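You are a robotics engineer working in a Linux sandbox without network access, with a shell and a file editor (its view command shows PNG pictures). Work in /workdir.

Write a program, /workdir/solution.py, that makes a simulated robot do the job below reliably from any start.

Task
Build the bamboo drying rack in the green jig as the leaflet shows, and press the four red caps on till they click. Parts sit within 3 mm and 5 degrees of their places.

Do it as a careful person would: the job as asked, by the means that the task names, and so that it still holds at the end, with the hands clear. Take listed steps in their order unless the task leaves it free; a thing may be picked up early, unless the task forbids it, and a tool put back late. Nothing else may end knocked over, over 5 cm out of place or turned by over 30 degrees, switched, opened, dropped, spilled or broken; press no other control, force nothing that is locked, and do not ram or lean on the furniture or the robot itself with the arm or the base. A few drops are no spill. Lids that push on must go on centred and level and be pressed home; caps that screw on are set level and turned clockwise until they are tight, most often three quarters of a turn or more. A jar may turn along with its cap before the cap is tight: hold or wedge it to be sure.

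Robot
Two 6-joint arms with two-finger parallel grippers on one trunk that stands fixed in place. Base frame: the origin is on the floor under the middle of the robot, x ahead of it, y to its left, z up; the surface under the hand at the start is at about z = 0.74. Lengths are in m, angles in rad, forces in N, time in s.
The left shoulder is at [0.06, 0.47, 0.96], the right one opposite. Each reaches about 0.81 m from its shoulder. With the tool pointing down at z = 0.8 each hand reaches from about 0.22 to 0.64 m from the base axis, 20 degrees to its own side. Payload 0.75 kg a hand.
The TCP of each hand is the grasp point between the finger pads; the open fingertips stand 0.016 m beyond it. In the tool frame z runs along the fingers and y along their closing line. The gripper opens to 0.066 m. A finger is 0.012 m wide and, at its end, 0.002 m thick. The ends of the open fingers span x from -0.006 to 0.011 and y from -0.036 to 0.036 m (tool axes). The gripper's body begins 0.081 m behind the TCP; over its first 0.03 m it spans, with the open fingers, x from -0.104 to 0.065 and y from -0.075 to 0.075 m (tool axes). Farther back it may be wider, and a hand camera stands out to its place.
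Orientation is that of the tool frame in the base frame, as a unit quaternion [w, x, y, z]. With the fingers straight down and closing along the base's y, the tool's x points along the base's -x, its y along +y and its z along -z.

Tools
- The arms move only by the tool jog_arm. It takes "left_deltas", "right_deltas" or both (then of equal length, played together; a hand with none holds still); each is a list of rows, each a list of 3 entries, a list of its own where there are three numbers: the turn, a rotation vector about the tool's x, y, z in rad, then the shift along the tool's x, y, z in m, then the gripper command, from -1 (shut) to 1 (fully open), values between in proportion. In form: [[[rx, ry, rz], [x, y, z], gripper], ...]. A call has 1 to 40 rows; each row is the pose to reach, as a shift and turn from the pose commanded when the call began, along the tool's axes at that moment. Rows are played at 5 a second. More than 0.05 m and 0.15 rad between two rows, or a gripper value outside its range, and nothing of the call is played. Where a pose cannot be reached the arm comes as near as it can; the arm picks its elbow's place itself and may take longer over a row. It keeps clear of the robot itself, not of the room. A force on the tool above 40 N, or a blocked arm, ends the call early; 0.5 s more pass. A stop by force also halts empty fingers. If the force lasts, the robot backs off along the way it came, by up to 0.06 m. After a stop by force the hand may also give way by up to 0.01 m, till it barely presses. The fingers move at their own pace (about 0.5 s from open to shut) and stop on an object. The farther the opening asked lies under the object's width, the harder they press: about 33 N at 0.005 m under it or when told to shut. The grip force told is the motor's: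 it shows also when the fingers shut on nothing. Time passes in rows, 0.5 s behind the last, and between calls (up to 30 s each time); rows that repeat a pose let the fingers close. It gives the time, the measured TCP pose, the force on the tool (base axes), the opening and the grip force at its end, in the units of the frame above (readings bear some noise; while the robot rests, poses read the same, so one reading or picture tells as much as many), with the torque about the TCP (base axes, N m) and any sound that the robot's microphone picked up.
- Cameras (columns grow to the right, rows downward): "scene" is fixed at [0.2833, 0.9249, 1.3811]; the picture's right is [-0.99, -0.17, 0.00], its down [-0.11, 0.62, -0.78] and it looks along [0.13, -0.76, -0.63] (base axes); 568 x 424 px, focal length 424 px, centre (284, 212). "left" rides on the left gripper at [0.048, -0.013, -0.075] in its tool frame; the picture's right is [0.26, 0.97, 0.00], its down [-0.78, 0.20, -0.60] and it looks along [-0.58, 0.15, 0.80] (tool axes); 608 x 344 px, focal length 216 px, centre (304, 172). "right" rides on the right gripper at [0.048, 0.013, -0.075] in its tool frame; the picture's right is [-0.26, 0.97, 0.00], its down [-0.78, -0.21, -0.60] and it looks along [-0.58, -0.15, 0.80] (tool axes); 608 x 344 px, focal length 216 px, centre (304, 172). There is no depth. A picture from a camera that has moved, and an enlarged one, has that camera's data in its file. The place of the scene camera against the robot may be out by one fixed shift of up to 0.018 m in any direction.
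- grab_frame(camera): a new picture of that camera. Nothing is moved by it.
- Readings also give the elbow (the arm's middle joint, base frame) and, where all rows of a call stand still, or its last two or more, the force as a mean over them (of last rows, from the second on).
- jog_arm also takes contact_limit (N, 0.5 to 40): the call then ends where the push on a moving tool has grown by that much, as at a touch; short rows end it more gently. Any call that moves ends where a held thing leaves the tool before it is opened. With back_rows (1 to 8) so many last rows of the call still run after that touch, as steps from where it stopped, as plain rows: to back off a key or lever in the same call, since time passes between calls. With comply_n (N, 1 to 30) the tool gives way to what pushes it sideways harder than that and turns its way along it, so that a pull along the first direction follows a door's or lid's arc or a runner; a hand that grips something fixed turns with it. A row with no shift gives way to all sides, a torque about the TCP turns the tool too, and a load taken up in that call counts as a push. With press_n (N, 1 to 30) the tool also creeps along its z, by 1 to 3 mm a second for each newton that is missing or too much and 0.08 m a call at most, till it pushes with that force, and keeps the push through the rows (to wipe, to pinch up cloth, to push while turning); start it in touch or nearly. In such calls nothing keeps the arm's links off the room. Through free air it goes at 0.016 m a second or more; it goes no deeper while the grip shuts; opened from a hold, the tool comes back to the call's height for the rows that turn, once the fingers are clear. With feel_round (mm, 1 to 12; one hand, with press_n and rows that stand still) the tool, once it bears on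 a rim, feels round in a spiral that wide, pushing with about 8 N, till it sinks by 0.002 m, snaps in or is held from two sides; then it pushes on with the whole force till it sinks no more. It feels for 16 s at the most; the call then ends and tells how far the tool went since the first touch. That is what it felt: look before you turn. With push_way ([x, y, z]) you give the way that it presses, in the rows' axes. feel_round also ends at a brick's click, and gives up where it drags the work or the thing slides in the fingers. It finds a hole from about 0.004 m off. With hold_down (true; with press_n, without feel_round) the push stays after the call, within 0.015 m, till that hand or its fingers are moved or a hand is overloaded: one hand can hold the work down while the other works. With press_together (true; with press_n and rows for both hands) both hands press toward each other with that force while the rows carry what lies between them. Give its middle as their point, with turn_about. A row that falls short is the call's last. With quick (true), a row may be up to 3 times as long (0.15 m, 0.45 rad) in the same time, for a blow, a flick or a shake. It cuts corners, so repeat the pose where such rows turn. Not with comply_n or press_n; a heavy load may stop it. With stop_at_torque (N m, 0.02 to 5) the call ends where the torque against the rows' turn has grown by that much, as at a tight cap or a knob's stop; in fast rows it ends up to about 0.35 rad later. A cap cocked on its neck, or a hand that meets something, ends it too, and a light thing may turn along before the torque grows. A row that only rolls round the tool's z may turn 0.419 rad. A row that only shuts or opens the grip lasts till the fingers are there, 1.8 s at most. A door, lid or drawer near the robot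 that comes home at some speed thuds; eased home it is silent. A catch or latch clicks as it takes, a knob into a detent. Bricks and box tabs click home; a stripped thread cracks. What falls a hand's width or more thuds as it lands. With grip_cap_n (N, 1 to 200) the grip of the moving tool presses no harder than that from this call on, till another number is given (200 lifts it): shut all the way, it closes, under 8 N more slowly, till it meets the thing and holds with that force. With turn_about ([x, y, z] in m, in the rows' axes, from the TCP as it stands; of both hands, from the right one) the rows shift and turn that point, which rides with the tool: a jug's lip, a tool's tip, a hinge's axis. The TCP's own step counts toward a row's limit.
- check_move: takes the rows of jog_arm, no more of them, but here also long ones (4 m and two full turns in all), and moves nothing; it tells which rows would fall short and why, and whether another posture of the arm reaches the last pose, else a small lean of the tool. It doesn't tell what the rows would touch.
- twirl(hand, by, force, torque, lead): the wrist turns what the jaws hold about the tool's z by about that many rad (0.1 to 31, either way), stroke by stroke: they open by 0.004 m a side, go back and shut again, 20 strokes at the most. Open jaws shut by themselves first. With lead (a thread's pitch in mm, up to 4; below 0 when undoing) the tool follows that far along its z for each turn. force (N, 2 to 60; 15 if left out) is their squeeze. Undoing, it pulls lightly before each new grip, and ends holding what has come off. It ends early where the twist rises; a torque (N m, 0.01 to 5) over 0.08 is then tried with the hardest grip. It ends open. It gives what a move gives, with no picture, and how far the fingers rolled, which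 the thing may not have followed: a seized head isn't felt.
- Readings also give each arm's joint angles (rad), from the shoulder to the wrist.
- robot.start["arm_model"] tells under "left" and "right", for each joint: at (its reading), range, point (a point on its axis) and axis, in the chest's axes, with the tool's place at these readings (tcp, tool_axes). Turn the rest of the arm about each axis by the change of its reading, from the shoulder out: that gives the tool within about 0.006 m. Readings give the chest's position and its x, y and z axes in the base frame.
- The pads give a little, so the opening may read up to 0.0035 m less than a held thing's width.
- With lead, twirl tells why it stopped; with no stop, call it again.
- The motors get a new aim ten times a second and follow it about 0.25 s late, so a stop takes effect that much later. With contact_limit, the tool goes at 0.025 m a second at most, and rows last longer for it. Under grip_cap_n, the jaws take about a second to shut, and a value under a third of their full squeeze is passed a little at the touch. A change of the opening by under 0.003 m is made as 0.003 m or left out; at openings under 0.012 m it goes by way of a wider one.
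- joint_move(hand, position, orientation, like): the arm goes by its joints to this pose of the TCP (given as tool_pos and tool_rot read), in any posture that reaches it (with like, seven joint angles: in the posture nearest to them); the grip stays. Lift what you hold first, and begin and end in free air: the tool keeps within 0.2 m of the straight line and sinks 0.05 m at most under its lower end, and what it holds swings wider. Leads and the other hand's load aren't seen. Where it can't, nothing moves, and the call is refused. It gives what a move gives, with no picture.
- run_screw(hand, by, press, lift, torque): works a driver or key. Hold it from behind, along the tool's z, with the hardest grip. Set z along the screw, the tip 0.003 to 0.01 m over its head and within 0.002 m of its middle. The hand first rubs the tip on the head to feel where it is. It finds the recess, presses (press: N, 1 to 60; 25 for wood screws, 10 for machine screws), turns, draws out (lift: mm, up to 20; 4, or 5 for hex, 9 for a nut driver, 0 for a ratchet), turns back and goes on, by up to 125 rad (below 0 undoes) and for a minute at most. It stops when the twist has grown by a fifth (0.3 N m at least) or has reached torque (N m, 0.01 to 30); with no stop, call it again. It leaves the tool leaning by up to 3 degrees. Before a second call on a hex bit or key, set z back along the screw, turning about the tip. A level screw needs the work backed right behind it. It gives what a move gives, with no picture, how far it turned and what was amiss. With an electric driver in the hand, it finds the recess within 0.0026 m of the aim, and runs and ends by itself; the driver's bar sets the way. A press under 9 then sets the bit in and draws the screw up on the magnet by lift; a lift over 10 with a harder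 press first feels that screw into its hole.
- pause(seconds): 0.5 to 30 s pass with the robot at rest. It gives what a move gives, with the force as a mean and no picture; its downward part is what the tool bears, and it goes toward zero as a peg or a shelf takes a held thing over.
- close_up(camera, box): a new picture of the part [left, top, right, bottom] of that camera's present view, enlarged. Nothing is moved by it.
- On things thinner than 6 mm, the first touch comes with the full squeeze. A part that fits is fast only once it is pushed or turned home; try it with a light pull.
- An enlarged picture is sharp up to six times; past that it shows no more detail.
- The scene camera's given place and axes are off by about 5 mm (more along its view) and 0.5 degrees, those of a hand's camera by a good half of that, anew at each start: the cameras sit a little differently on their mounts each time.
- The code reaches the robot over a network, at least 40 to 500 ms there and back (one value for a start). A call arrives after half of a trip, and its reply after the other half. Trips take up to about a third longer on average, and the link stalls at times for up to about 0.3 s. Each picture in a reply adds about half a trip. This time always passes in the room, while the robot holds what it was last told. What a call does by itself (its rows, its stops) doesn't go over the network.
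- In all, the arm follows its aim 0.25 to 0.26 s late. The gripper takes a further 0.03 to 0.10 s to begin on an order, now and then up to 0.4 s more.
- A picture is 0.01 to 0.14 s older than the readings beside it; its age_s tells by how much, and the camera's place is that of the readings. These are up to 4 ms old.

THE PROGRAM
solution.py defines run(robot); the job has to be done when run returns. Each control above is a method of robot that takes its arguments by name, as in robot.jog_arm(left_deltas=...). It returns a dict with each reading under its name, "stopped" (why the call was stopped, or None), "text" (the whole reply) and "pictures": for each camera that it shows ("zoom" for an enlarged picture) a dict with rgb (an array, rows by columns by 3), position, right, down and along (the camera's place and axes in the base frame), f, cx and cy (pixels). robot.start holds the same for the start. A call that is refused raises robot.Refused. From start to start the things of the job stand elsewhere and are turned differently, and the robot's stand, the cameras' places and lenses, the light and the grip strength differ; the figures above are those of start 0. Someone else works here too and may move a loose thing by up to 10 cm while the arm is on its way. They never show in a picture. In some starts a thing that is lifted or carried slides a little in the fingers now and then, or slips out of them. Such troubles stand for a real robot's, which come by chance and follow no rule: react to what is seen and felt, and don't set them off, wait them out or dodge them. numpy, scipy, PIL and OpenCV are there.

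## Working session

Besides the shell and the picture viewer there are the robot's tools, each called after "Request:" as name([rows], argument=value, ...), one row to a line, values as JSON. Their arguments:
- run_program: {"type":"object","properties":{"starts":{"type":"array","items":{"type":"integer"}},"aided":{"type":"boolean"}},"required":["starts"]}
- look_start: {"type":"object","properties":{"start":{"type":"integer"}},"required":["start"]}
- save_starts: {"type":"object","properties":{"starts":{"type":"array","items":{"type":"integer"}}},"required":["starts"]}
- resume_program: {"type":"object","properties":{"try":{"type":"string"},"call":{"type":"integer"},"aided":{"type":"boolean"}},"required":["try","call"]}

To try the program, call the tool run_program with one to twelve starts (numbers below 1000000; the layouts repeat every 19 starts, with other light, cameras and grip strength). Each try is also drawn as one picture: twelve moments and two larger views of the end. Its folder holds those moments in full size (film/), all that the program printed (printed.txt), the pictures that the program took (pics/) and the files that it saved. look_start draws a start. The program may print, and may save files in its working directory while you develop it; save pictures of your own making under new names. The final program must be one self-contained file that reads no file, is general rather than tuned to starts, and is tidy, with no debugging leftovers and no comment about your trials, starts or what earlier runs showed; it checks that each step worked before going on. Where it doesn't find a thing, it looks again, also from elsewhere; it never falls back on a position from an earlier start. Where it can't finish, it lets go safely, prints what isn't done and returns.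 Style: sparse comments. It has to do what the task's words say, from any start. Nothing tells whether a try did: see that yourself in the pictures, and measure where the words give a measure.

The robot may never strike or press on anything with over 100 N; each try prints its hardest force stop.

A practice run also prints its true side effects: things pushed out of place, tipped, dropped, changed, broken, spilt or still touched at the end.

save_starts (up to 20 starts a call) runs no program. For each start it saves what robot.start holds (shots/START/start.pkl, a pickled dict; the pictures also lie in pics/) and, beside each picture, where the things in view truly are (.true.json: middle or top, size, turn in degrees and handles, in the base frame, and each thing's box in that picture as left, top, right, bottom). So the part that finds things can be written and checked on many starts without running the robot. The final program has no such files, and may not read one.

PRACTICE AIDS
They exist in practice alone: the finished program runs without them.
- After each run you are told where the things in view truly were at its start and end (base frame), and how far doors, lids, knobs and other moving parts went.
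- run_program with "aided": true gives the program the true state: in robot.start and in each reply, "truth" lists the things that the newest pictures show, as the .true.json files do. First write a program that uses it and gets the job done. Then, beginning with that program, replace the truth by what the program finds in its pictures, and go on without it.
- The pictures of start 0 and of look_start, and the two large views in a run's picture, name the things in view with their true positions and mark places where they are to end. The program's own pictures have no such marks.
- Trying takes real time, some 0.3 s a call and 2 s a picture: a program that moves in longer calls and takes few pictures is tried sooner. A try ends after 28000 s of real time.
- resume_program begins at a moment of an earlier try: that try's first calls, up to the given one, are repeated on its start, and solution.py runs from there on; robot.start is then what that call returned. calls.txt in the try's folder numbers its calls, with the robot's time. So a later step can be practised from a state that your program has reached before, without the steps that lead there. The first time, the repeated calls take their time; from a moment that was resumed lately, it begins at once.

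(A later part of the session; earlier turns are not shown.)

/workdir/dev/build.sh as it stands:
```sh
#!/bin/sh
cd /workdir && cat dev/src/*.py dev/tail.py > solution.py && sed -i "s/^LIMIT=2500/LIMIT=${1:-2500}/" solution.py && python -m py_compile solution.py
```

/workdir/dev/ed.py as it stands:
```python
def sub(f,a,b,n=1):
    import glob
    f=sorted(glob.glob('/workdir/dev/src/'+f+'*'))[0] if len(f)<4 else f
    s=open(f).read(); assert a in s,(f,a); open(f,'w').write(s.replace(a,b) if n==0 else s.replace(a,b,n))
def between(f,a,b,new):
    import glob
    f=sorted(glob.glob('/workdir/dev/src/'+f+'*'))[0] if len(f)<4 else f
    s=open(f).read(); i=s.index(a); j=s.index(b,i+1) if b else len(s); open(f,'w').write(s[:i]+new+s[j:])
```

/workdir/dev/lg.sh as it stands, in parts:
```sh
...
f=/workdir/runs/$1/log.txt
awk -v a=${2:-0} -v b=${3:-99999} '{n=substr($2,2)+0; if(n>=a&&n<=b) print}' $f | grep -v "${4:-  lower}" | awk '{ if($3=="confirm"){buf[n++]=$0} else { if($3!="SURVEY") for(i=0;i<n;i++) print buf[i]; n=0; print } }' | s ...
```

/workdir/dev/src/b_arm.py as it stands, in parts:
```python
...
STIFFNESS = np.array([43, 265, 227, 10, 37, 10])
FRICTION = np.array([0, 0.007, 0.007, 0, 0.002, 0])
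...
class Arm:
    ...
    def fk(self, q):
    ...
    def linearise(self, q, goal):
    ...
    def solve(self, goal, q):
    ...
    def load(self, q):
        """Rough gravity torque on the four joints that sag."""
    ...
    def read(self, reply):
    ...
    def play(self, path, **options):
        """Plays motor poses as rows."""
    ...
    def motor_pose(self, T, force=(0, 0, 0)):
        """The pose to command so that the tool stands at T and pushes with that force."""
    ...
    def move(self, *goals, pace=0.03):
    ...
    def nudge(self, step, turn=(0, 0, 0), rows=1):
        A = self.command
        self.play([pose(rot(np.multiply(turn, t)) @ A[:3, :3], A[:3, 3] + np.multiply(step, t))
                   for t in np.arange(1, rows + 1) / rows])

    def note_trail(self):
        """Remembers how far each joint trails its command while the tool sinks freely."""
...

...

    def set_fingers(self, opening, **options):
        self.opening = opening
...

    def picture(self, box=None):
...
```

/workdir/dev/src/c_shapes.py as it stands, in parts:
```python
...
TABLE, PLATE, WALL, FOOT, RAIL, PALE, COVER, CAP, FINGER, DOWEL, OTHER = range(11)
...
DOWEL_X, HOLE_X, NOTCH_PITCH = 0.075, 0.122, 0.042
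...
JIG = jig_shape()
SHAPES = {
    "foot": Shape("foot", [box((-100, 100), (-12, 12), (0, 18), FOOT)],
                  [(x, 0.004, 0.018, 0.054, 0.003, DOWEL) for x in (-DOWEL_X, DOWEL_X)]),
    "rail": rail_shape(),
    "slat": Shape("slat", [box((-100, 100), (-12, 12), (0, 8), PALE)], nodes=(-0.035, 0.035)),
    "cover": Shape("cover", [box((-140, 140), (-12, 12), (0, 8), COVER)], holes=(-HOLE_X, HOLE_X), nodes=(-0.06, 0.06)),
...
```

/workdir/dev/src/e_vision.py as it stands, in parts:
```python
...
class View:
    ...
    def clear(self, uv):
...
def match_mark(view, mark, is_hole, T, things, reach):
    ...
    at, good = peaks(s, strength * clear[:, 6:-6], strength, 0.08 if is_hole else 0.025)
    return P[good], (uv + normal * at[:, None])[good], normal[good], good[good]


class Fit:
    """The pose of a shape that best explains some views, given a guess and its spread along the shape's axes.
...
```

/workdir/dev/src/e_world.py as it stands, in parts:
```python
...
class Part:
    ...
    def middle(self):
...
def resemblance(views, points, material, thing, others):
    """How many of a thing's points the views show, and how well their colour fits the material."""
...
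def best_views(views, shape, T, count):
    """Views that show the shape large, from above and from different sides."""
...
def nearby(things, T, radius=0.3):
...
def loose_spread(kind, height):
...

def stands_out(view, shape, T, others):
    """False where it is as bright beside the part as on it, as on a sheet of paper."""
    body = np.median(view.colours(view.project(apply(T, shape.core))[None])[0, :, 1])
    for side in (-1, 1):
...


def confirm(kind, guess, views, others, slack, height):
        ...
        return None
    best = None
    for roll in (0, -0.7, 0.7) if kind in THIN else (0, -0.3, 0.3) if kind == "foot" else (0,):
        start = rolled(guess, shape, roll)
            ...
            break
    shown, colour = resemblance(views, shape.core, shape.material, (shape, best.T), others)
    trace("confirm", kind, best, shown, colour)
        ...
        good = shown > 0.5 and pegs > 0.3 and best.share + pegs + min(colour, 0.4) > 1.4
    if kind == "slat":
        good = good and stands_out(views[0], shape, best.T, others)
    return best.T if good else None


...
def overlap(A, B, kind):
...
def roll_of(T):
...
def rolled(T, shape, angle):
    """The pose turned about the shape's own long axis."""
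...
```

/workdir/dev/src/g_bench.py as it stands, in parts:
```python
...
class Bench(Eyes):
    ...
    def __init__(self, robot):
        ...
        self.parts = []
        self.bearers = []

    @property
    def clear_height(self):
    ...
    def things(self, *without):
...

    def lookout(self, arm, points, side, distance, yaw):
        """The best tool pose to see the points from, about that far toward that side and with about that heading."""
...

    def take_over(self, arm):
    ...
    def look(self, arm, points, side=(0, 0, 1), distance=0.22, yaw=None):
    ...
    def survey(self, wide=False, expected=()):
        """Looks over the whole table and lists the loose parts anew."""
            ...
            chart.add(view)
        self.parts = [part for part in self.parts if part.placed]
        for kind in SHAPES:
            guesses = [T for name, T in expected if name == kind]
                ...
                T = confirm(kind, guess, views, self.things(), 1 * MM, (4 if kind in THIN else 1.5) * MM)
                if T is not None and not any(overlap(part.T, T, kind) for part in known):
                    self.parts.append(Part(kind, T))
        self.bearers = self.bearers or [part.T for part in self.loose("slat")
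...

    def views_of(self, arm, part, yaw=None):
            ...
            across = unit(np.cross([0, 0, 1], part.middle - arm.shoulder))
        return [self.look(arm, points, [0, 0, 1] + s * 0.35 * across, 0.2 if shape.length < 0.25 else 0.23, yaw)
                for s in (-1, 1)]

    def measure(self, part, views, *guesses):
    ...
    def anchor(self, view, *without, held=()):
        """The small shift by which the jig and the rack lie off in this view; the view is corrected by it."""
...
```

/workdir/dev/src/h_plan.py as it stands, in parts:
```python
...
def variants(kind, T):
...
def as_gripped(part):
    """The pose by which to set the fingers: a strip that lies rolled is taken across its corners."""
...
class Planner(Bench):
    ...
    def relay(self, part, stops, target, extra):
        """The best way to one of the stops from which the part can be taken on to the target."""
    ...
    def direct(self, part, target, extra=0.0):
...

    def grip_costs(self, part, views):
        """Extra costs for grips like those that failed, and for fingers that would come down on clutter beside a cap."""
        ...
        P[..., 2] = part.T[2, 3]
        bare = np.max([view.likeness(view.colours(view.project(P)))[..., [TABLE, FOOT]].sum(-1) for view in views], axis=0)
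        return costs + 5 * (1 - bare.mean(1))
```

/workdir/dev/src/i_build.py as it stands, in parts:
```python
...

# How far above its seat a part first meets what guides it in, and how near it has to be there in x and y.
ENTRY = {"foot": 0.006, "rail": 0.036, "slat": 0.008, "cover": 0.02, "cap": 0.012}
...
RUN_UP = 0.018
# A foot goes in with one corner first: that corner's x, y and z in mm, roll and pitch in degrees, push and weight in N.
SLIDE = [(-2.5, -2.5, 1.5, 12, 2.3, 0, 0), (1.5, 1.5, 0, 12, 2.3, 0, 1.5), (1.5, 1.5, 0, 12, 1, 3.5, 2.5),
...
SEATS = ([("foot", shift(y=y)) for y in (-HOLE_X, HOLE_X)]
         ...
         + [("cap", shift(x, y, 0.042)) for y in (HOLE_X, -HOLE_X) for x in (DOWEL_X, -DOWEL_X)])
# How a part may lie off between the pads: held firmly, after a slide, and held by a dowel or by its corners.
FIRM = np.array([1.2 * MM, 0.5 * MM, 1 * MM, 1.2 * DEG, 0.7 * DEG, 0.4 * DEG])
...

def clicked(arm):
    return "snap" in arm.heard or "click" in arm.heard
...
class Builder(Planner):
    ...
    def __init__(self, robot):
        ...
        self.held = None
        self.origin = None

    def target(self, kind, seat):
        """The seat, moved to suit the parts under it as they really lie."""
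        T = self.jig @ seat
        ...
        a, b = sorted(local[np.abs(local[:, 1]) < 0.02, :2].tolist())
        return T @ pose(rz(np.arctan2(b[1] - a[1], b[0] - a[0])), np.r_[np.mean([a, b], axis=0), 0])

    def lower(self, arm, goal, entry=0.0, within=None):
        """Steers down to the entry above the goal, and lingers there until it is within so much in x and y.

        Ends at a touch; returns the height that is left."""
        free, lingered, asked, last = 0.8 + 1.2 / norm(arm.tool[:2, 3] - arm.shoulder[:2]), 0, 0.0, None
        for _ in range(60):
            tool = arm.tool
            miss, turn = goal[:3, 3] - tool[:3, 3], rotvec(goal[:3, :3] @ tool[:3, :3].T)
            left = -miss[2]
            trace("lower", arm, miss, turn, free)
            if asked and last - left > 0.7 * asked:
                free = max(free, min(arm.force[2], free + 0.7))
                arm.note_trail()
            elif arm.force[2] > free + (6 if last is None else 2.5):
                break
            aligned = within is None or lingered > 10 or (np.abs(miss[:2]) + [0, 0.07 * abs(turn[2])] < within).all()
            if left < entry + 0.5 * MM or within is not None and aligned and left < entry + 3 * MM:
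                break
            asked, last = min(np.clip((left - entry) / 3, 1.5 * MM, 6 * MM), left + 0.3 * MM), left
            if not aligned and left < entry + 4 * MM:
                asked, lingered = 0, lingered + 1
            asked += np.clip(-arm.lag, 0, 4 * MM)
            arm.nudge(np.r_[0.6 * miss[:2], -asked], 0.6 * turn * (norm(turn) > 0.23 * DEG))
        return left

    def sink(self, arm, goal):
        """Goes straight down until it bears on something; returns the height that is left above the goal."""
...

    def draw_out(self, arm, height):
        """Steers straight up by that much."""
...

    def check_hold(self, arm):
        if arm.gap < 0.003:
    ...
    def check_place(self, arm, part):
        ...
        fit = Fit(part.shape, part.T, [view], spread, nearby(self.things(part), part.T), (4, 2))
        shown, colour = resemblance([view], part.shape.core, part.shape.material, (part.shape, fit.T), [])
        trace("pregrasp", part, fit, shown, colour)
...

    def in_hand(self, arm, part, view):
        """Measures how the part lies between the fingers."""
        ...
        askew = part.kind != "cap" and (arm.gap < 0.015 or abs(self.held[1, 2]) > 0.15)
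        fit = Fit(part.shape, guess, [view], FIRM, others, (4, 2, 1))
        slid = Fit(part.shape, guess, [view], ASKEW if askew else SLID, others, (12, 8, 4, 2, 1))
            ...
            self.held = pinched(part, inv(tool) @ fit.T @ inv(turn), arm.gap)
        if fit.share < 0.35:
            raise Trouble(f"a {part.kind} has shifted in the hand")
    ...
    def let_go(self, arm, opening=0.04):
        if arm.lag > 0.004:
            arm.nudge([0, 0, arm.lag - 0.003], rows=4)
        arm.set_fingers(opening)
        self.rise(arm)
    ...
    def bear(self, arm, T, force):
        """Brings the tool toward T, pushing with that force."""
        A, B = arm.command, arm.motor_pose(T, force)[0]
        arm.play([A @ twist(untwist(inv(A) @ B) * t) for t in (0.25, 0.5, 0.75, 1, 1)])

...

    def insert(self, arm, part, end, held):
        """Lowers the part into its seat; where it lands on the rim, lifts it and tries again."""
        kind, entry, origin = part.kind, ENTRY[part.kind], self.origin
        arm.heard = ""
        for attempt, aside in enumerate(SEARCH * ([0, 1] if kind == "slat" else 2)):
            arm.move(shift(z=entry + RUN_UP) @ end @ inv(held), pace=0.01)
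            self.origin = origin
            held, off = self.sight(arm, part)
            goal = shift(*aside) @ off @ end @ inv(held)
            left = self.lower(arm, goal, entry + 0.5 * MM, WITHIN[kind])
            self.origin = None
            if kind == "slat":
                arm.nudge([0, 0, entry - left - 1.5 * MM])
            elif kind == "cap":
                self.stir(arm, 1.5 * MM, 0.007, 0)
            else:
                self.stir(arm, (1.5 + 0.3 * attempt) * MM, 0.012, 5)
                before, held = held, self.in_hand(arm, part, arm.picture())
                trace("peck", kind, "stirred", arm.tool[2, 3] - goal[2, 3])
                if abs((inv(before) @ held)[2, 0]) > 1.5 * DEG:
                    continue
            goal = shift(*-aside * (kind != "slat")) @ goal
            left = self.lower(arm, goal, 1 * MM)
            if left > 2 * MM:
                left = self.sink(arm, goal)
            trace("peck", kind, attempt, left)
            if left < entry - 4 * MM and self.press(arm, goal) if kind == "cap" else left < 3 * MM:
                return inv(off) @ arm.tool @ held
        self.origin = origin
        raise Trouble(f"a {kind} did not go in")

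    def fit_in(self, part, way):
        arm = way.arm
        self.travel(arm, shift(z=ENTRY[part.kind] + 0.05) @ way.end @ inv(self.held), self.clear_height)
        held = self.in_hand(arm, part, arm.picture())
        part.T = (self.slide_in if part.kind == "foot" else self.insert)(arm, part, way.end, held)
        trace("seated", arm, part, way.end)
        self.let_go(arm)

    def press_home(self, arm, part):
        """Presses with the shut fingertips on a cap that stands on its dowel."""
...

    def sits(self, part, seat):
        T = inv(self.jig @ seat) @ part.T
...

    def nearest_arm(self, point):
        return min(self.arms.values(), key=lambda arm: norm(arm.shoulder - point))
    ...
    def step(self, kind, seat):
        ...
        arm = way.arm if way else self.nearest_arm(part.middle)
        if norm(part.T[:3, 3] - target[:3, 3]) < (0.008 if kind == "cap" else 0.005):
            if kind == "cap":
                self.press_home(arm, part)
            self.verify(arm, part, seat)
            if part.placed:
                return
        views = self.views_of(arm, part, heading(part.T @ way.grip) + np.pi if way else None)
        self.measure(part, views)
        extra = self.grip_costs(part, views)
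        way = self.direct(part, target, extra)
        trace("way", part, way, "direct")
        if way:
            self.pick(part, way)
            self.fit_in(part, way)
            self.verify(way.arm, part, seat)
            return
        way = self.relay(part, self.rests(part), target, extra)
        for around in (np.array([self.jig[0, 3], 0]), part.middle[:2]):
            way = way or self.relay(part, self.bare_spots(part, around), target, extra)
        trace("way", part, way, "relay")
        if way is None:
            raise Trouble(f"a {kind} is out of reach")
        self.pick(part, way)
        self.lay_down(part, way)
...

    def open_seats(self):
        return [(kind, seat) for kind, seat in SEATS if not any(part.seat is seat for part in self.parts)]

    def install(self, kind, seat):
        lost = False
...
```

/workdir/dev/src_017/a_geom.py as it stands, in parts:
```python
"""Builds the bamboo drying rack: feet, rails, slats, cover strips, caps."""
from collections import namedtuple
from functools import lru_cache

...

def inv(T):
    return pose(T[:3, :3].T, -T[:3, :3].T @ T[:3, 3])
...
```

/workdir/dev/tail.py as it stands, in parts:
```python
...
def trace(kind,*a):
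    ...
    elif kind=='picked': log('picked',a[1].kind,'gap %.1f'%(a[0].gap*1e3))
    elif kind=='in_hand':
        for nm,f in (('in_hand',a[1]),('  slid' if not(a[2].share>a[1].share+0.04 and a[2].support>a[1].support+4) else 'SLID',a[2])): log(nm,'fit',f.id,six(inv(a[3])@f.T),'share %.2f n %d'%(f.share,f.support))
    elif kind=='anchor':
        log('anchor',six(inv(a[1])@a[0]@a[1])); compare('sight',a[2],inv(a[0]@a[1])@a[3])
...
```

```bash
cd /workdir && python - <<'EOF'
import pickle,numpy as np
d=pickle.load(open('runs/025_start1/dbg.pkl','rb'))
last=None
for n,ts in d['truths'].items():
    if 200<n<520:
        f=[(tuple(int(round(v*1e3)) for v in c),t) for name,c,y,t in ts if 'foot' in name and c[1]>.15]
        if f and f!=last: print(n,f,end='; '); last=f
EOF
echo; grep -h "EXP\|PRINT\|TEXT" runs/025_start1/log.txt | sed 's/^ *[0-9.]* //; s/  */ /g; s/EXP //; s/depth /d/; s/pitch /p/;s/\[ /[/g' | cut -c1-110 | head -16
```

```text
201 [((411, 236, 779), 0)]; 231 [((410, 237, 779), 0)]; 245 [((409, 239, 780), 3)]; 247 [((409, 238, 779), 0)]; 249 [((410, 238, 779), 0)]; 262 [((409, 239, 780), 4)]; 264 [((409, 238, 779), 1)]; 265 [((409, 238, 779), 0)]; 266 [((410, 238, 779), 0)]; 278 [((409, 238, 782), 4)]; 280 [((409, 237, 779), 0)]; 294 [((409, 238, 779), 2)]; 295 [((409, 238, 779), 1)]; 296 [((409, 238, 779), 0)]; 308 [((409, 239, 780), 4)]; 310 [((409, 238, 779), 1)]; 312 [((410, 238, 779), 0)]; 313 [((411, 238, 779), 0)]; 323 [((409, 239, 781), 4)]; 325 [((409, 239, 780), 3)]; 328 [((409, 239, 781), 4)]; 329 [((409, 239, 782), 4)]; 330 [((410, 238, 779), 0)]; 344 [((409, 239, 782), 7)]; 346 [((410, 238, 783), 6)]; 350 [((409, 239, 783), 7)]; 351 [((409, 239, 783), 6)]; 352 [((409, 239, 781), 3)]; 353 [((409, 238, 779), 0)]; 367 [((410, 237, 779), 0)];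 376 [((409, 238, 780), 2)]; 378 [((409, 238, 779), 1)]; 380 [((409, 238, 779), 0)]; 396 [((409, 237, 781), 1)]; 398 [((409, 236, 781), 1)]; 400 [((409, 237, 782), 2)]; 401 [((409, 236, 779), 0)]; 411 [((408, 235, 783), 2)]; 414 [((408, 235, 784), 3)]; 416 [((409, 235, 788), 5)]; 418 [((410, 235, 790), 6)]; 419 [((410, 235, 794), 6)]; 420 [((416, 236, 804), 7)]; 421 [((416, 238, 804), 7)]; 422 [((414, 237, 798), 7)]; 423 [((411, 237, 785), 11)]; 424 [((412, 237, 785), 10)]; 425 [((413, 237, 785), 11)]; 426 [((413, 238, 785), 13)]; 428 [((412, 240, 783), 4)]; 431 [((412, 239, 783), 4)]; 433 [((413, 239, 783), 3)]; 434 [((413, 238, 782), 2)]; 439 [((413, 239, 782), 3)]; 440 [((413, 239, 783), 3)]; 441 [((409, 238, 779), 2)]; 443 [((410, 238, 780), 2)]; 444 [((410, 237, 781), 2)]; 445 [((410, 238, 779), 1)]; 446 [((410, 238, 779), 0)]; 447 [((410, 237, 779), 0)]; 448 [((409, 238, 779), 0)]; 449 [((409, 238, 780), 1)]; 450 [((409, 237, 779), 0)]; 513 [((410, 237, 779), 0)]; 
#232 C1 [0. 0.] d7.3 p0.8 [-1. 1.2] lag 1.9
#246 L [0. 0.] d13.3 p-0.1 [-4.7 1.7] lag -3.9
#263 M [0. 0.] d13.6 p-0.1 [-4.9 1.9] lag -5.8
#279 N [0. 0.] d11.2 p1.1 [-4.4 0.8] lag -0.5
#295 C1 [-1.3 1.1] d7.6 p0.3 [-3.7 1.8] lag 1.3
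#309 L [-1.3 1.1] d13.7 p-0.0 [-4.6 2. ] lag -4.6
#324 M [-1.3 1.1] d12.6 p-0.7 [-5.4 1.9] lag -1.7
#345 N [-1.3 1.1] d9.9 p7.6 [-5.3 0.6] lag -0.9
#368 C1 [0.1 -1.7] d1.4 p0.7 [3.2 -1.7] lag 7.7
#377 L [0.1 -1.7] d12.6 p5.6 [-3.9 0.4] lag -6.9
#397 M [0.1 -1.7] d10.0 p1.2 [-1.9 -2.6] lag -0.8
#412 N [0.1 -1.7] d13.2 p2.2 [-0.4 -5.3] lag -7.7
#429 C1 [1. 1.3] d9.3 p0.7 [-1.9 1.9] lag -3.1
#442 L [1. 1.3] d8.9 p4.2 [-3.2 -1.7] lag -2.3
#449 PRINT Trouble: a pose is out of reach.
#514 C1 [0. 0.] d0.3 p0.7 [1. -1.3] lag 12.7
```

```bash
cd /workdir && grep -h "PECK cap\|  press" runs/020_start0/log.txt runs/018_start11/log.txt | sed 's/^ *[0-9.]* //; s/  */ /g; s/\[ /[/g' | cut -c1-100 | head -24; grep -h "VERIFY cap False" runs/0{18,19,20}*/log.txt | awk '{printf "%s ", $0}' | grep -o "\[[^]]*\]" | tr '\n' ' '
```

```text
#1099 PECK cap 0 left 1.0
#1100 press [-0.1 -0.5 0.4] lag 9.0 F [6.4 -2.1 5.8] gap 18.0 
#1101 press [-0.2 -0.3 0.3] lag 13.6 F [6.6 -3.5 6.7] gap 18.0 
#1102 press [0.1 -0.2 -0.4] lag 17.0 F [11.7 -4.6 11.2] gap 18.0 heard: snap
#1103 press [0.5 -1.2 -0.3] lag 0.2 F [2.9 0.4 0.5] gap 18.0 heard: snap
#1190 PECK cap 0 left 9.9
#1208 PECK cap 1 left 0.5
#1209 press [-0.2 -0.3 0.6] lag 4.5 F [-0.2 0.2 3.2] gap 17.7 
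#1210 press [-0.7 -0.3 0.4] lag 6.1 F [2.1 -2.3 6.3] gap 17.7 
#1211 press [-1. -0.7 -0. ] lag 7.7 F [4.8 -2.5 8. ] gap 17.7 heard: snap
#1212 press [-1. -1.1 -0.7] lag -0.7 F [-0.7 1.3 -0.6] gap 17.7 heard: snap
#1252 PECK cap 0 left 1.3
#1253 press [0.9 -1.9 0. ] lag 18.9 F [3.2 2.3 6.6] gap 18.0 heard: snap
#1254 press [1. -1.9 0.1] lag 0.1 F [-0.5 0.4 1.3] gap 18.0 heard: snap
#1293 PECK cap 0 left 2.4
#1294 press [0.6 -0.8 1.2] lag 13.2 F [-1.4 -3.9 8.4] gap 18.0 heard: snap
#1295 press [0.8 -0.5 1.3] lag 0.1 F [0.8 1.2 3.5] gap 18.0 heard: snap
#1097 PECK cap 0 left 0.8
#1098 press [-0.5 -0.7 -0.5] lag 10.3 F [1.2 -1.1 6.3] gap 18.2 heard: snap
#1099 press [-0.4 -0.9 -0.3] lag 0.0 F [-1.7 1.1 4.2] gap 18.2 heard: snap
#1173 PECK cap 0 left 1.3
#1174 press [0.2 -2.1 1.6] lag 0.2 F [-1.6 -0.4 1.5] gap 17.9 heard: snap
#1211 PECK cap 0 left 8.7
#1222 PECK cap 1 left -1.0
[ 0.2  0.2 -0.1] [-0.6  0.5  1. ] [-0.   0.   0.2] [0.1 0.9 1.4] [-0.1 -0.1 -0.1] [-0.1  0.3  1.1] [ 0.4  0.1 -0.3] [ 0.3 -0.4  0. ] [-0.1  0.4 -0.2] 
```

```bash
cd /workdir && cp -r dev/src dev/src_025 && python - <<'EOF'
exec(open('dev/ed.py').read())
# ---- arm
between('b_','    def note_trail(','    def set_fingers(','''    def friction(self):
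        return FRICTION + [0, 0.0007 * self.load(self.q)[0], 0, 0, 0, 0]

    def note_trail(self, before):
        """Learns, from a free step that began at these angles, how far the joints stand off their command."""
        moved = self.q - before
        trail = self.solve(self.command, self.q)[0] - self.q - np.sign(moved) * self.friction()
        self.trail += 0.7 * (trail - self.trail) * ((np.abs(moved) > 7e-4) | (FRICTION == 0))

    def take_up(self, way=(0, 0, 0)):
        """Sheds all load and takes up the joints' friction, so that the tool sets off straight along the way."""
        turns = np.linalg.solve(self.linearise(self.q, self.command)[0], np.r_[way, 0, 0, 0])
        self.glide(self.fk(self.q + self.trail + np.sign(turns) * self.friction()), (0.5, 1, 1))

    def glide(self, B, shares):
        self.play([self.command @ twist(untwist(inv(self.command) @ B) * t) for t in shares])

    def yielding(self, force):
        """The shift and turn of the command that make the tool push with that force."""
        J = self.linearise(self.q, self.command)[0]
        return J @ (force @ J[:3] / STIFFNESS)

''')
sub('b_','''        A = self.command
        self.play([pose(rot(np.multiply(turn, t)) @ A[:3, :3], A[:3, 3] + np.multiply(step, t))
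                   for t in np.arange(1, rows + 1) / rows])''','''        self.play([moved(self.command, np.r_[step, turn] * t) for t in np.arange(1, rows + 1) / rows])''')
sub('b_','''        moved = self.q - before
        trail = self.solve(self.command, self.q)[0] - self.q - np.sign(moved) * self.friction()
        self.trail += 0.7 * (trail - self.trail) * ((np.abs(moved) > 7e-4) | (FRICTION == 0))''','''        step = self.q - before
        trail = self.solve(self.command, self.q)[0] - self.q - np.sign(step) * self.friction()
        self.trail += 0.7 * (trail - self.trail) * ((np.abs(step) > 7e-4) | (FRICTION == 0))''')
sub('a_','''def inv(T):''','''def moved(T, v):
    """The pose shifted along, and turned on the spot about, the base's axes."""
    return pose(rot(v[3:]) @ T[:3, :3], T[:3, 3] + v[:3])


def inv(T):''')
# ---- vision
sub('e_v','''    return P[good], (uv + normal * at[:, None])[good], normal[good], good[good]''','''    use = good | clear[:, len(s) // 2:len(s) // 2 + 13].all(1) & (not is_hole)
    return P[use], (uv + normal * at[:, None])[use], normal[use], good[use]''')
between('e_w','''    best = None
    for roll in''','''    shown, colour = resemblance(views, shape.core''','''    spread, reaches = loose_spread(kind, height), (9, 5, 2.5, 1.5)
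    best = Fit(shape, guess, views, np.minimum(spread, [1, 1, 1, 0.01, 0.003, 1]), others, reaches, slack=slack)
    for roll in {"cap": (), "rail": (0,), "foot": (0, -0.3, 0.3)}.get(kind, (0, -0.7, 0.7)):
        if best.share > 0.93 and roll:
            break
        fit = Fit(shape, guess, views, spread, others, reaches, rolled(guess, shape, roll), slack)
        if fit.share > best.share + 0.03 and fit.support > 0.8 * best.support:
            best = fit
''')
sub('e_w','''    if kind == "slat":
        good = good and''','''    if kind == "slat" and norm(guess[:2, 3] - others[0][1][:2, 3]) > 0.15:
        good = good and''')
EOF
grep -n "others\[0\]" dev/src/e_world.py; grep -n "def nearby" -A2 dev/src/e_world.py
```

```text
91:    if kind == "slat" and norm(guess[:2, 3] - others[0][1][:2, 3]) > 0.15:
49:def nearby(things, T, radius=0.3):
50-    return [(shape, S) for shape, S in things if norm(S[:2, 3] - T[:2, 3]) < radius]
51-
```

```bash
cd /workdir && python - <<'EOF'
exec(open('dev/ed.py').read())
between('e_w','''    if kind == "slat" and norm(guess''','''    return best.T if good else None''','')
sub('e_w','''def stands_out(view, shape, T, others):
    """False where it is as bright beside the part as on it, as on a sheet of paper."""
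''','''def stands_out(views, shape, T, others):
    """False where it is as bright beside the part as on it, as on a sheet of paper."""
    view = best_views(views, shape, T, 1)[0]
''')
sub('g_','''                if T is not None and not any(overlap(part.T, T, kind) for part in known):
                    self.parts.append(Part(kind, T))''','''                if T is None or any(overlap(part.T, T, kind) for part in known):
                    continue
                if kind != "slat" or self.on_jig(T) or stands_out(views, SHAPES[kind], T, self.things()):
                    self.parts.append(Part(kind, T))''')
sub('g_','''        self.parts = [part for part in self.parts if part.placed]
''','''        expected = list(expected) + [(part.kind, part.T) for part in self.parts if not part.placed]
        self.parts = [part for part in self.parts if part.placed]
''')
sub('g_','''    def lookout(''','''    def on_jig(self, T):
        return (np.abs(apply(inv(self.jig), T[:3, 3])) < JIG.bounds[1])[:2].all()

    def lookout(''')
between('i_','# How far above its seat','# A foot goes in','''# How far above its seat a part first meets what guides it in, and how far from its middle those guides are.
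ENTRY = {"foot": 0.006, "rail": 0.036, "slat": 0.008, "cover": 0.02, "cap": 0.012}
GUIDE_X = {"rail": HOLE_X, "slat": DOWEL_X, "cover": HOLE_X, "cap": 0.0}
RUN_UP = 0.018
SWINGS = np.array([1, 1, -1, -1, 1, 1, -1, -1, 0]) * 1.2 * DEG
''')
between('i_','# How a part may lie off','def clicked','''# How a part may lie off between the pads: held firmly, pivoted, slid, and held by a dowel or by its corners.
FIRM = np.array([1.2 * MM, 0.5 * MM, 1 * MM, 1.2 * DEG, 0.7 * DEG, 0.4 * DEG])
PIVOTED = np.array([1.2 * MM, 0.5 * MM, 2.5 * MM, 1.5 * DEG, 6 * DEG, 0.4 * DEG])
SLID = np.array([10 * MM, 0.6 * MM, 4 * MM, 2 * DEG, 4 * DEG, 0.5 * DEG])
ASKEW = np.array([5 * MM, 5 * MM, 4 * MM, 12 * DEG, 6 * DEG, 4 * DEG])
SEARCH = np.array([(0, 0), (0, 0), (1, 1), (-1, -1), (1, -1), (-1, 1)]) * MM


''')
sub('i_','''        self.origin = None

    def target''','''        self.origin = None
        self.play = 1.2 * MM

    def target''')
sub('i_','''        return T @ pose(rz(np.arctan2(b[1] - a[1], b[0] - a[0])), np.r_[np.mean([a, b], axis=0), 0])''','''        x, y = np.mean([a, b], axis=0)
        return T @ pose(rz(np.arctan2(b[1] - a[1], b[0] - a[0])), (x / 2 if kind == "slat" else x, y, 0))''')
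between('i_','    def lower(','    def sink(','''    def lower(self, arm, goal, entry=0.0, within=None):
        """Steers down to the entry above the goal, and lingers there until it is within so much sideways.

        Ends at a touch; returns the height that is left."""
        free, lingered, asked, last = 0.8 + 1.2 / norm(arm.tool[:2, 3] - arm.shoulder[:2]), 0, 0.0, None
        for _ in range(60):
            tool = arm.tool
            miss, turn = goal[:3, 3] - tool[:3, 3], rotvec(goal[:3, :3] @ tool[:3, :3].T)
            left = -miss[2]
            trace("lower", arm, miss, turn, free)
            if asked and last[0] - left > 0.7 * asked:
                free = max(free, min(arm.force[2], free + 0.7))
                arm.note_trail(last[1])
            elif arm.force[2] > free + (6 if last is None else 2.5):
                break
            aligned = within is None or lingered > 6 or norm(miss[:2]) + 0.07 * abs(turn[2]) < within
            if left < entry + 0.5 * MM or within and aligned and left < entry + 3 * MM:
                break
            asked, last = min(np.clip((left - entry) / 3, 1.5 * MM, 6 * MM), left + 0.3 * MM), (left, arm.q)
            if not aligned and left < entry + 4 * MM:
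                asked, lingered = 0, lingered + 1
            asked += np.clip(-arm.lag, 0, 4 * MM)
            arm.nudge(np.r_[0.6 * miss[:2], -asked], 0.6 * turn * (norm(turn) > 0.23 * DEG))
        return left

''')
between('i_','    def draw_out(','    def check_hold(','''    def slide(self, arm, goal):
        """Steers sideways to the goal."""
        way = unit((goal - arm.tool)[:3, 3] * [1, 1, 0])
        arm.take_up(way)
        for _ in range(12):
            miss = (goal - arm.tool)[:3, 3] * [1, 1, 0]
            trace("lower", arm, goal[:3, 3] - arm.tool[:3, 3], np.zeros(3), 1)
            if miss @ way < 0.3 * MM:
                break
            arm.nudge(0.5 * miss + 0.2 * MM * way)

    def draw_out(self, arm, goal):
        """Steers straight up to the goal."""
        if norm((goal - arm.tool)[:2, 3]) > 1.5 * MM:
            self.slide(arm, goal)
        arm.take_up((0, 0, 1))
        for _ in range(30):
            miss = goal[:3, 3] - arm.tool[:3, 3]
            trace("lower", arm, miss, np.zeros(3), 0)
            if miss[2] < 0:
                break
            arm.nudge(np.r_[0.6 * miss[:2], 3 * MM])

    def stir(self, arm, part, rim, held):
        """Bears lightly on the rim and circles wider and wider. Tells whether both ends dropped in, and the hold."""
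        arm.nudge([0, 0, (rim - arm.tool @ held)[2, 3] - MM], rows=2)
        start, push = arm.command, arm.yielding(np.array([0, 0, -2.5]))
        out = unit((start[:3, 3] - arm.shoulder) * [1, 1, 0])
        axes = np.array([5 * MM * out, np.cross([0, 0, 9 * MM], out)])
        level = (rim @ inv(held))[2, 3]
        for lap in range(7):
            path = []
            for i, swing in enumerate(SWINGS * (part.kind != "cap")):
                t = lap + (i + 1) / len(SWINGS)
                step = min(t / 5, 1) * np.array([np.cos(np.pi * t), np.sin(np.pi * t)]) @ axes
                path.append(moved(start, min(t, 1) * push + np.r_[step[:2], -0.5 * MM * t, 0, 0, swing]))
            arm.play(path)
            trace("peck", part.kind, "stirred", arm.tool[2, 3] - level)
            if arm.tool[2, 3] < level - 3.5 * MM:
                held = self.in_hand(arm, part, arm.picture())
                T = inv(rim) @ arm.tool @ held
                tilt = GUIDE_X[part.kind] * abs(T[2, 0])
                trace("peck", part.kind, "high end", T[2, 3] + tilt)
                if T[2, 3] + tilt < -2 * MM:
                    return True, held
                if tilt > 6 * MM:
                    break
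        return False, held

''')
between('i_','        shown, colour = resemblance([view]','    def in_hand(','''        colour = resemblance([view], part.shape.core, part.shape.material, (part.shape, fit.T), [])[1]
        if part.kind == "foot":
            colour = max(colour, resemblance([view], part.shape.pegs, DOWEL, (part.shape, fit.T), [])[1], 0.3)
        aside = np.abs(apply(inv(part.T) @ fit.T, part.shape.core) - part.shape.core)[:, 1].max()
        trace("pregrasp", part, fit, 0, colour)
        if fit.share + colour < 0.8 or aside > 0.0035:
            raise Trouble(f"a {part.kind} has been moved")

    def rise(self, arm):
        arm.take_up((0, 0, 1))
        arm.move(shift(z=self.clear_height - arm.tool[2, 3]) @ arm.tool, pace=0.02)

    def grasp(self, part, way):
        arm, goal = way.arm, as_gripped(part) @ way.grip
        self.take_over(arm)
        arm.opening = way.opening
        self.travel(arm, shift(z=0.03 + part.shape.height / 2) @ goal, self.clear_height)
        self.check_place(arm, part)
        self.failed_grips.append(goal)
        if self.lower(arm, goal) > 0.004:
            raise Trouble(f"the fingers did not get round a {part.kind}")
        arm.set_fingers(0)
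        self.check_hold(arm)
        self.held, self.origin = pinched(part, inv(arm.tool) @ part.T, arm.gap), None
        trace("picked", arm, part, self.held)
        self.failed_grips.pop()

    def pick(self, part, way):
        self.grasp(part, way)
        self.origin = way.arm.tool
        self.rise(way.arm)

''')
between('i_','        fit = Fit(part.shape, guess, [view], FIRM','        if fit.share < 0.35','''        fit = firm = Fit(part.shape, guess, [view], FIRM, others, (4, 2, 1))
        trace("in_hand", "in_hand", fit, guess)
        for spread, x in ((ASKEW if askew else PIVOTED, 0), (SLID, 0), (SLID, -0.008), (SLID, 0.008)):
            loose = Fit(part.shape, guess, [view], spread, others, (12, 8, 4, 2, 1), guess @ shift(x))
            if loose.share > fit.share + 0.04 and loose.support > fit.support + 4:
                fit = loose
                trace("in_hand", "LOOSE %.0f" % (spread[0] * 1e3), fit, guess)
            if fit.share > 0.93:
                break
        if fit is not firm:
            self.held = pinched(part, inv(tool) @ fit.T @ inv(turn), arm.gap)
''')
sub('i_','''        if arm.lag > 0.004:
            arm.nudge([0, 0, arm.lag - 0.003], rows=4)
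''','''        arm.take_up()
''')
sub('i_','''        A, B = arm.command, arm.motor_pose(T, force)[0]
        arm.play([A @ twist(untwist(inv(A) @ B) * t) for t in (0.25, 0.5, 0.75, 1, 1)])''','''        arm.glide(arm.motor_pose(T, force)[0], (0.25, 0.5, 0.75, 1, 1))''')
between('i_','    def insert(','    def fit_in(','''    def insert(self, arm, part, end, held):
        """Lowers the part into its seat; where it stays on the rim, lifts it and tries again."""
        kind, entry, origin = part.kind, ENTRY[part.kind], self.origin
        arm.heard = ""
        for aside in SEARCH:
            above = shift(z=entry + RUN_UP) @ end @ inv(held)
            arm.move(shift(z=0.02) @ above, above, pace=0.01)
            held, off = self.sight(arm, part)
            seat = off @ end
            aside = aside - 0.4 * MM * unit(arm.tool[:2, 3] - arm.shoulder[:2])
            self.lower(arm, shift(*aside) @ seat @ inv(held), entry + 0.5 * MM, MM)
            self.origin = None
            entered, held = self.stir(arm, part, shift(z=entry) @ seat, held)
            goal = seat @ inv(held)
            if entered:
                arm.take_up((0, 0, -1))
                left = self.lower(arm, goal, 1 * MM)
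                if left > 2 * MM:
                    left = self.sink(arm, goal)
                trace("peck", kind, "in", left)
                if left < (entry - 4 * MM if kind == "cap" else 3 * MM):
                    if kind == "cap":
                        self.press(arm, goal)
                    return self.centre(arm, part, end) if kind == "slat" else inv(off) @ arm.tool @ held
            tilt = GUIDE_X[kind] * abs((arm.tool @ held)[2, 0])
            self.draw_out(arm, shift(z=entry + tilt + 2 * MM) @ goal)
            self.origin = origin
        raise Trouble(f"a {kind} did not go in")

    def centre(self, arm, part, end):
        """Slides a slat along its notches to the middle."""
        arm.take_up()
        held, off = self.sight(arm, part)
        for _ in range(3):
            miss = (off @ end - arm.tool @ held)[:3, 3]
            if abs(miss @ end[:3, 0]) < 0.5 * MM:
                break
            self.slide(arm, shift(*miss) @ arm.tool)
        return inv(off) @ arm.tool @ held

''')
sub('i_','''        self.let_go(arm)

    def press_home''','''        self.let_go(arm, min(way.opening, 0.04))

    def press_home''')
between('i_','    def sits(','    def nearest_arm(','''    def sits(self, part, seat, lengthwise=3.5 * MM):
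        T = inv(self.jig @ seat) @ part.T
        x, y, z = np.abs(T[:3, 3])
        if part.kind == "cap":
            return max(x, y, z) < 3 * MM
        half = part.shape.length / 2
        return (x < lengthwise and y + half * abs(T[1, 0]) < 3.5 * MM and z < 3.2 * MM
                and half * abs(T[2, 0]) < 1.9 * MM and abs(roll_of(T)) < 7 * DEG)

    def refine(self, part, guess, views):
        """Fits a part that is known to lie flat in its seat."""
        spread = np.array([(3 if part.kind == "slat" else 0.7) * MM, 0.7 * MM, 0.2 * MM, 0.002, 0.001, 0.004])
        others = nearby(self.things(part), guess)
        part.T = Fit(part.shape, guess, views, spread, others, (2, 1), part.T, 0.2 * MM).T

    def judge(self, part, seat, views):
        """Measures a part that lies at the seat; it counts as placed if it sits there."""
        left_at, part.seat = part.T, None
        part.T = target = min(variants(part.kind, self.target(part.kind, seat)), key=lambda T: norm(T - left_at))
        self.measure(part, views, left_at)
        if self.sits(part, seat):
            self.refine(part, target, views)
            if part.kind != "slat" or abs((inv(target) @ part.T)[0, 3]) < self.play:
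                part.seat = seat
        trace("verify", self, part, seat)

    def follow_guides(self, views):
        """Feet and rails have some play, so they are measured again."""
        for part in self.placed("foot") + self.placed("rail"):
            self.refine(part, part.T, views)

    def verify(self, arm, part, seat):
        views = self.views_of(arm, part)
        for view in views:
            self.anchor(view, part)
        self.judge(part, seat, views)
        if part.placed and part.kind in ("rail", "slat", "cover"):
            self.follow_guides(views)

    def review(self):
        """Looks the rack over; a slat or a top part that has left its seat counts as loose again."""
        placed = [part for kind in SHAPES for part in self.placed(kind)]
        if not placed:
            return
        points = apply(self.jig, [(x, y, 0.03) for x in np.linspace(-0.1, 0.1, 5) for y in np.linspace(-0.14, 0.14, 5)])
        arm = self.nearest_arm(self.jig[:3, 3])
        views = [self.look(arm, points, side, 0.25) for side in ((0, 0.3, 1), (-0.3, 0, 1), (0, -0.3, 1))]
        for view in views:
            self.anchor(view, *placed)
        self.follow_guides(views)
        for part in placed:
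            if part.kind in ("slat", placed[-1].kind):
                with suppress(Trouble):
                    self.judge(part, part.seat, views)

''')
sub('a_','from functools','from contextlib import suppress\nfrom functools')
sub('a_','import namedtuple','import Counter, namedtuple')
between('i_','        if norm(part.T[:3, 3] - target[:3, 3]) <','        way = self.relay(part, self.rests','''        if norm(part.T[:3, 3] - target[:3, 3]) < (0.008 if kind == "cap" else 0.005):
            if kind == "cap":
                self.press_home(arm, part)
            self.verify(arm, part, seat)
        else:
            self.measure(part, self.views_of(arm, part, heading(part.T @ way.grip) + np.pi if way else None))
        if part.placed:
            return
        extra = self.grip_costs(part)
        way = self.direct(part, target, extra)
        trace("way", part, way, "direct")
        if way and kind == "slat" and self.sits(part, seat, 0.012):
            self.grasp(part, way)
            part.T = self.centre(way.arm, part, way.end)
            self.let_go(way.arm, min(way.opening, 0.04))
        elif way:
            self.pick(part, way)
            self.fit_in(part, way)
        if way:
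            if kind != "cap" or clicked(way.arm):
                self.verify(way.arm, part, seat)
            return
''')
sub('g_','''        return [self.look(arm, points, [0, 0, 1] + s * 0.35 * across, 0.2 if shape.length < 0.25 else 0.23, yaw)
                for s in (-1, 1)]''','''        distance = 0.2 if shape.length < 0.25 else 0.23
        self.views = [self.look(arm, points, [0, 0, 1] + s * 0.35 * across, distance, yaw) for s in (-1, 1)]
        return self.views''')
sub('g_','''        self.bearers = []
''','''        self.bearers = []
        self.views = []
''')
sub('h_','def grip_costs(self, part, views):','def grip_costs(self, part):')
sub('h_','for view in views], axis=0)','for view in self.views], axis=0)')
between('i_','    def install(',None,'''    def fill(self, count):
        """Fills the first so many seats in their order."""
        tries, lost = Counter(), False
        while self.open_seats(count):
            try:
                if lost:
                    self.free_hands()
                    self.review()
                kind, seat = self.open_seats(count)[0]
                tries[id(seat)] += 1
                if tries[id(seat)] > 12:
                    raise Missing(f"a {kind} could not be seated")
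                if lost:
                    self.survey(expected=[(kind, self.target(kind, seat))])
                lost = False
                self.step(kind, seat)
            except Trouble as trouble:
                print(f"Trouble: {trouble}.")
                lost = True

    def build(self):
        self.find_jig()
        self.calibrate()
        self.survey()
        for count in (sum(kind in ("foot", "rail", "slat") for kind, _ in SEATS), len(SEATS)):
            for self.play in np.array([1.3, 1.6, 1.9, 2.2]) * MM:
                self.fill(count)
                self.review()
                if not self.open_seats(count):
                    break
        self.fill(len(SEATS))


def run(robot):
    builder = Builder(robot)
    try:
        builder.build()
    except (Trouble, Missing, robot.Refused) as trouble:
        print(f"Stopped: {trouble}. Not done: {', '.join(kind for kind, _ in builder.open_seats())}.")
        builder.free_hands()
    for arm in builder.arms.values():
        builder.park(arm)
''')
sub('i_','''    def open_seats(self):
        return [(kind, seat) for kind, seat in SEATS if''','''    def open_seats(self, count=None):
        return [(kind, seat) for kind, seat in SEATS[:count] if''')
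between('dev/tail.py',"    elif kind=='in_hand':","    elif kind=='anchor':","""    elif kind=='in_hand': log(a[0],'fit',a[1].id,six(inv(a[2])@a[1].T),'share %.2f n %d'%(a[1].share,a[1].support))
""")
EOF
dev/build.sh && sed -n '/def step/,/def free_hands/p' dev/src/i_build.py
```

```text
    def step(self, kind, seat):
        """Brings one part a step nearer to the seat."""
        target = self.target(kind, seat)
        way, part = self.choose(kind, target)
        arm = way.arm if way else self.nearest_arm(part.middle)
        if norm(part.T[:3, 3] - target[:3, 3]) < (0.008 if kind == "cap" else 0.005):
            if kind == "cap":
                self.press_home(arm, part)
            self.verify(arm, part, seat)
        else:
            self.measure(part, self.views_of(arm, part, heading(part.T @ way.grip) + np.pi if way else None))
        if part.placed:
            return
        extra = self.grip_costs(part)
        way = self.direct(part, target, extra)
        trace("way", part, way, "direct")
        if way and kind == "slat" and self.sits(part, seat, 0.012):
            self.grasp(part, way)
            part.T = self.centre(way.arm, part, way.end)
            self.let_go(way.arm, min(way.opening, 0.04))
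        elif way:
            self.pick(part, way)
            self.fit_in(part, way)
        if way:
            if kind != "cap" or clicked(way.arm):
                self.verify(way.arm, part, seat)
            return
        way = self.relay(part, self.rests(part), target, extra)
        for around in (np.array([self.jig[0, 3], 0]), part.middle[:2]):
            way = way or self.relay(part, self.bare_spots(part, around), target, extra)
        trace("way", part, way, "relay")
        if way is None:
            raise Trouble(f"a {kind} is out of reach")
        self.pick(part, way)
        self.lay_down(part, way)

    def free_hands(self):
```

```bash
cd /workdir && python - <<'EOF'
exec(open('dev/ed.py').read())
between('i_','''        tries, lost = Counter(), False''','''            except Trouble as trouble:
                print(f"Trouble: {trouble}.")
                lost = True''','''        tries, lost = Counter(), False
        while self.open_seats(count):
            kind, seat = self.open_seats(count)[0]
            tries[id(seat)] += 1
            if tries[id(seat)] > 12:
                raise Missing(f"a {kind} could not be seated")
            try:
                if lost:
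                    self.free_hands()
                    self.review()
                    self.survey(expected=[(kind, self.target(kind, seat))])
                lost = False
                self.step(*self.open_seats(count)[0])
''')
sub('i_','''        elif way:
            self.pick(part, way)''','''        elif kind == "slat" and self.placed("cover"):
            raise Trouble("a slat is out of place under the covers")
        elif way:
            self.pick(part, way)''')
EOF
dev/build.sh; cat dev/lib.py | head -30; python - <<'EOF'
import json,glob
from collections import Counter
for n in range(19):
    th={}
    for f in glob.glob('/workdir/shots/%d/pics/*.true.json'%n):
        for t in json.load(open(f))['things']: th[(t['name'],tuple(t['centre']))]=t
    c=Counter(k[0] for k in th)
    print(n,[c[k] for k in ('dowelled foot','notched rail','bamboo slat','green cover strip','dowel cap')],[ (k[0][:12],k[1][:2]) for k in th if k[0] not in ('dowelled foot','notched rail','bamboo slat','green cover strip','dowel cap')][:3])
EOF
```

```text
import pickle,glob,sys,os
import numpy as np
np.set_printoptions(precision=4,suppress=True,linewidth=200)
def trace(*a): pass
_src=''.join(open(f).read() for f in sorted(glob.glob('/workdir/dev/src/*.py')))
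exec(compile(_src,'src','exec'))
def load_views(path):
    d=pickle.load(open(path+'/views.pkl','rb'))
    vs=[]
    for v in d['views']:
        w=View.__new__(View); w.__dict__.update(v); w.arm=None; w.size=np.array(w.rgb.shape[1::-1]); vs.append(w)
    d['views']=vs
    return d
KIND={'dowelled foot':'foot','notched rail':'rail','green cover strip':'cover','bamboo slat':'slat','dowel cap':'cap'}
def truth_pose(t):
    k=KIND[t['name']]; h={'foot':.054}.get(k,SHAPES[k].height)
    return k,pose(rz((t['yaw']+(90 if k=='foot' else 0))*DEG),np.array(t['centre'])-[0,0,h/2])
def save(ims,name='a',cols=3,scale=1):
    H=max(i.shape[0] for i in ims);W=max(i.shape[1] for i in ims)
    rows=(len(ims)+cols-1)//cols
    o=np.zeros((rows*H,min(cols,len(ims))*W,3),np.uint8)
    for j,i in enumerate(ims): o[j//cols*H:j//cols*H+i.shape[0],j%cols*W:j%cols*W+i.shape[1]]=i
    if scale!=1: o=cv2.resize(o,None,fx=scale,fy=scale,interpolation=cv2.INTER_AREA if scale<1 else cv2.INTER_LINEAR)
    cv2.imwrite('/workdir/pics/%s.png'%name,o[...,::-1])
class FakeArm: pass
def add_tint(d):
    for h in HANDS:
        a=FakeArm(); a.hand=h; cs=[]
        for v in d['views'][:d['n0']]:
            if v.hand==h:
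0 [2, 2, 5, 2, 4] [('red cracker ', (0.31, -0.375))]
1 [2, 2, 5, 2, 4] [('red cracker ', (0.36, -0.425))]
2 [2, 2, 5, 2, 4] [('red cracker ', (0.36, -0.325))]
3 [2, 2, 5, 2, 4] [('red cracker ', (0.36, -0.425))]
4 [2, 2, 5, 2, 4] [('red cracker ', (0.36, -0.225))]
5 [2, 2, 5, 2, 4] [('red cracker ', (0.36, -0.425))]
6 [2, 2, 5, 2, 4] [('red cracker ', (0.31, -0.375))]
7 [2, 2, 5, 2, 4] [('red cracker ', (0.36, -0.425))]
8 [2, 2, 5, 2, 3] [('red cracker ', (0.36, -0.225)), ('yellow crack', (0.36, -0.315))]
9 [2, 2, 5, 2, 4] [('red cracker ', (0.36, -0.425))]
10 [2, 2, 5, 2, 4] [('red cracker ', (0.36, -0.375))]
11 [2, 2, 5, 2, 4] [('red cracker ', (0.36, -0.425))]
12 [2, 2, 5, 2, 4] []
13 [2, 2, 5, 2, 4] [('red cracker ', (0.36, -0.375))]
14 [2, 2, 5, 2, 4] [('red cracker ', (0.36, -0.425))]
15 [2, 2, 5, 2, 4] [('red cracker ', (0.36, -0.225))]
16 [2, 2, 5, 2, 4] [('red cracker ', (0.31, -0.375))]
17 [2, 2, 5, 2, 3] [('red cracker ', (0.36, -0.225)), ('yellow crack', (0.36, -0.315))]
18 [2, 2, 5, 2, 4] [('red cracker ', (0.41, -0.375))]
```

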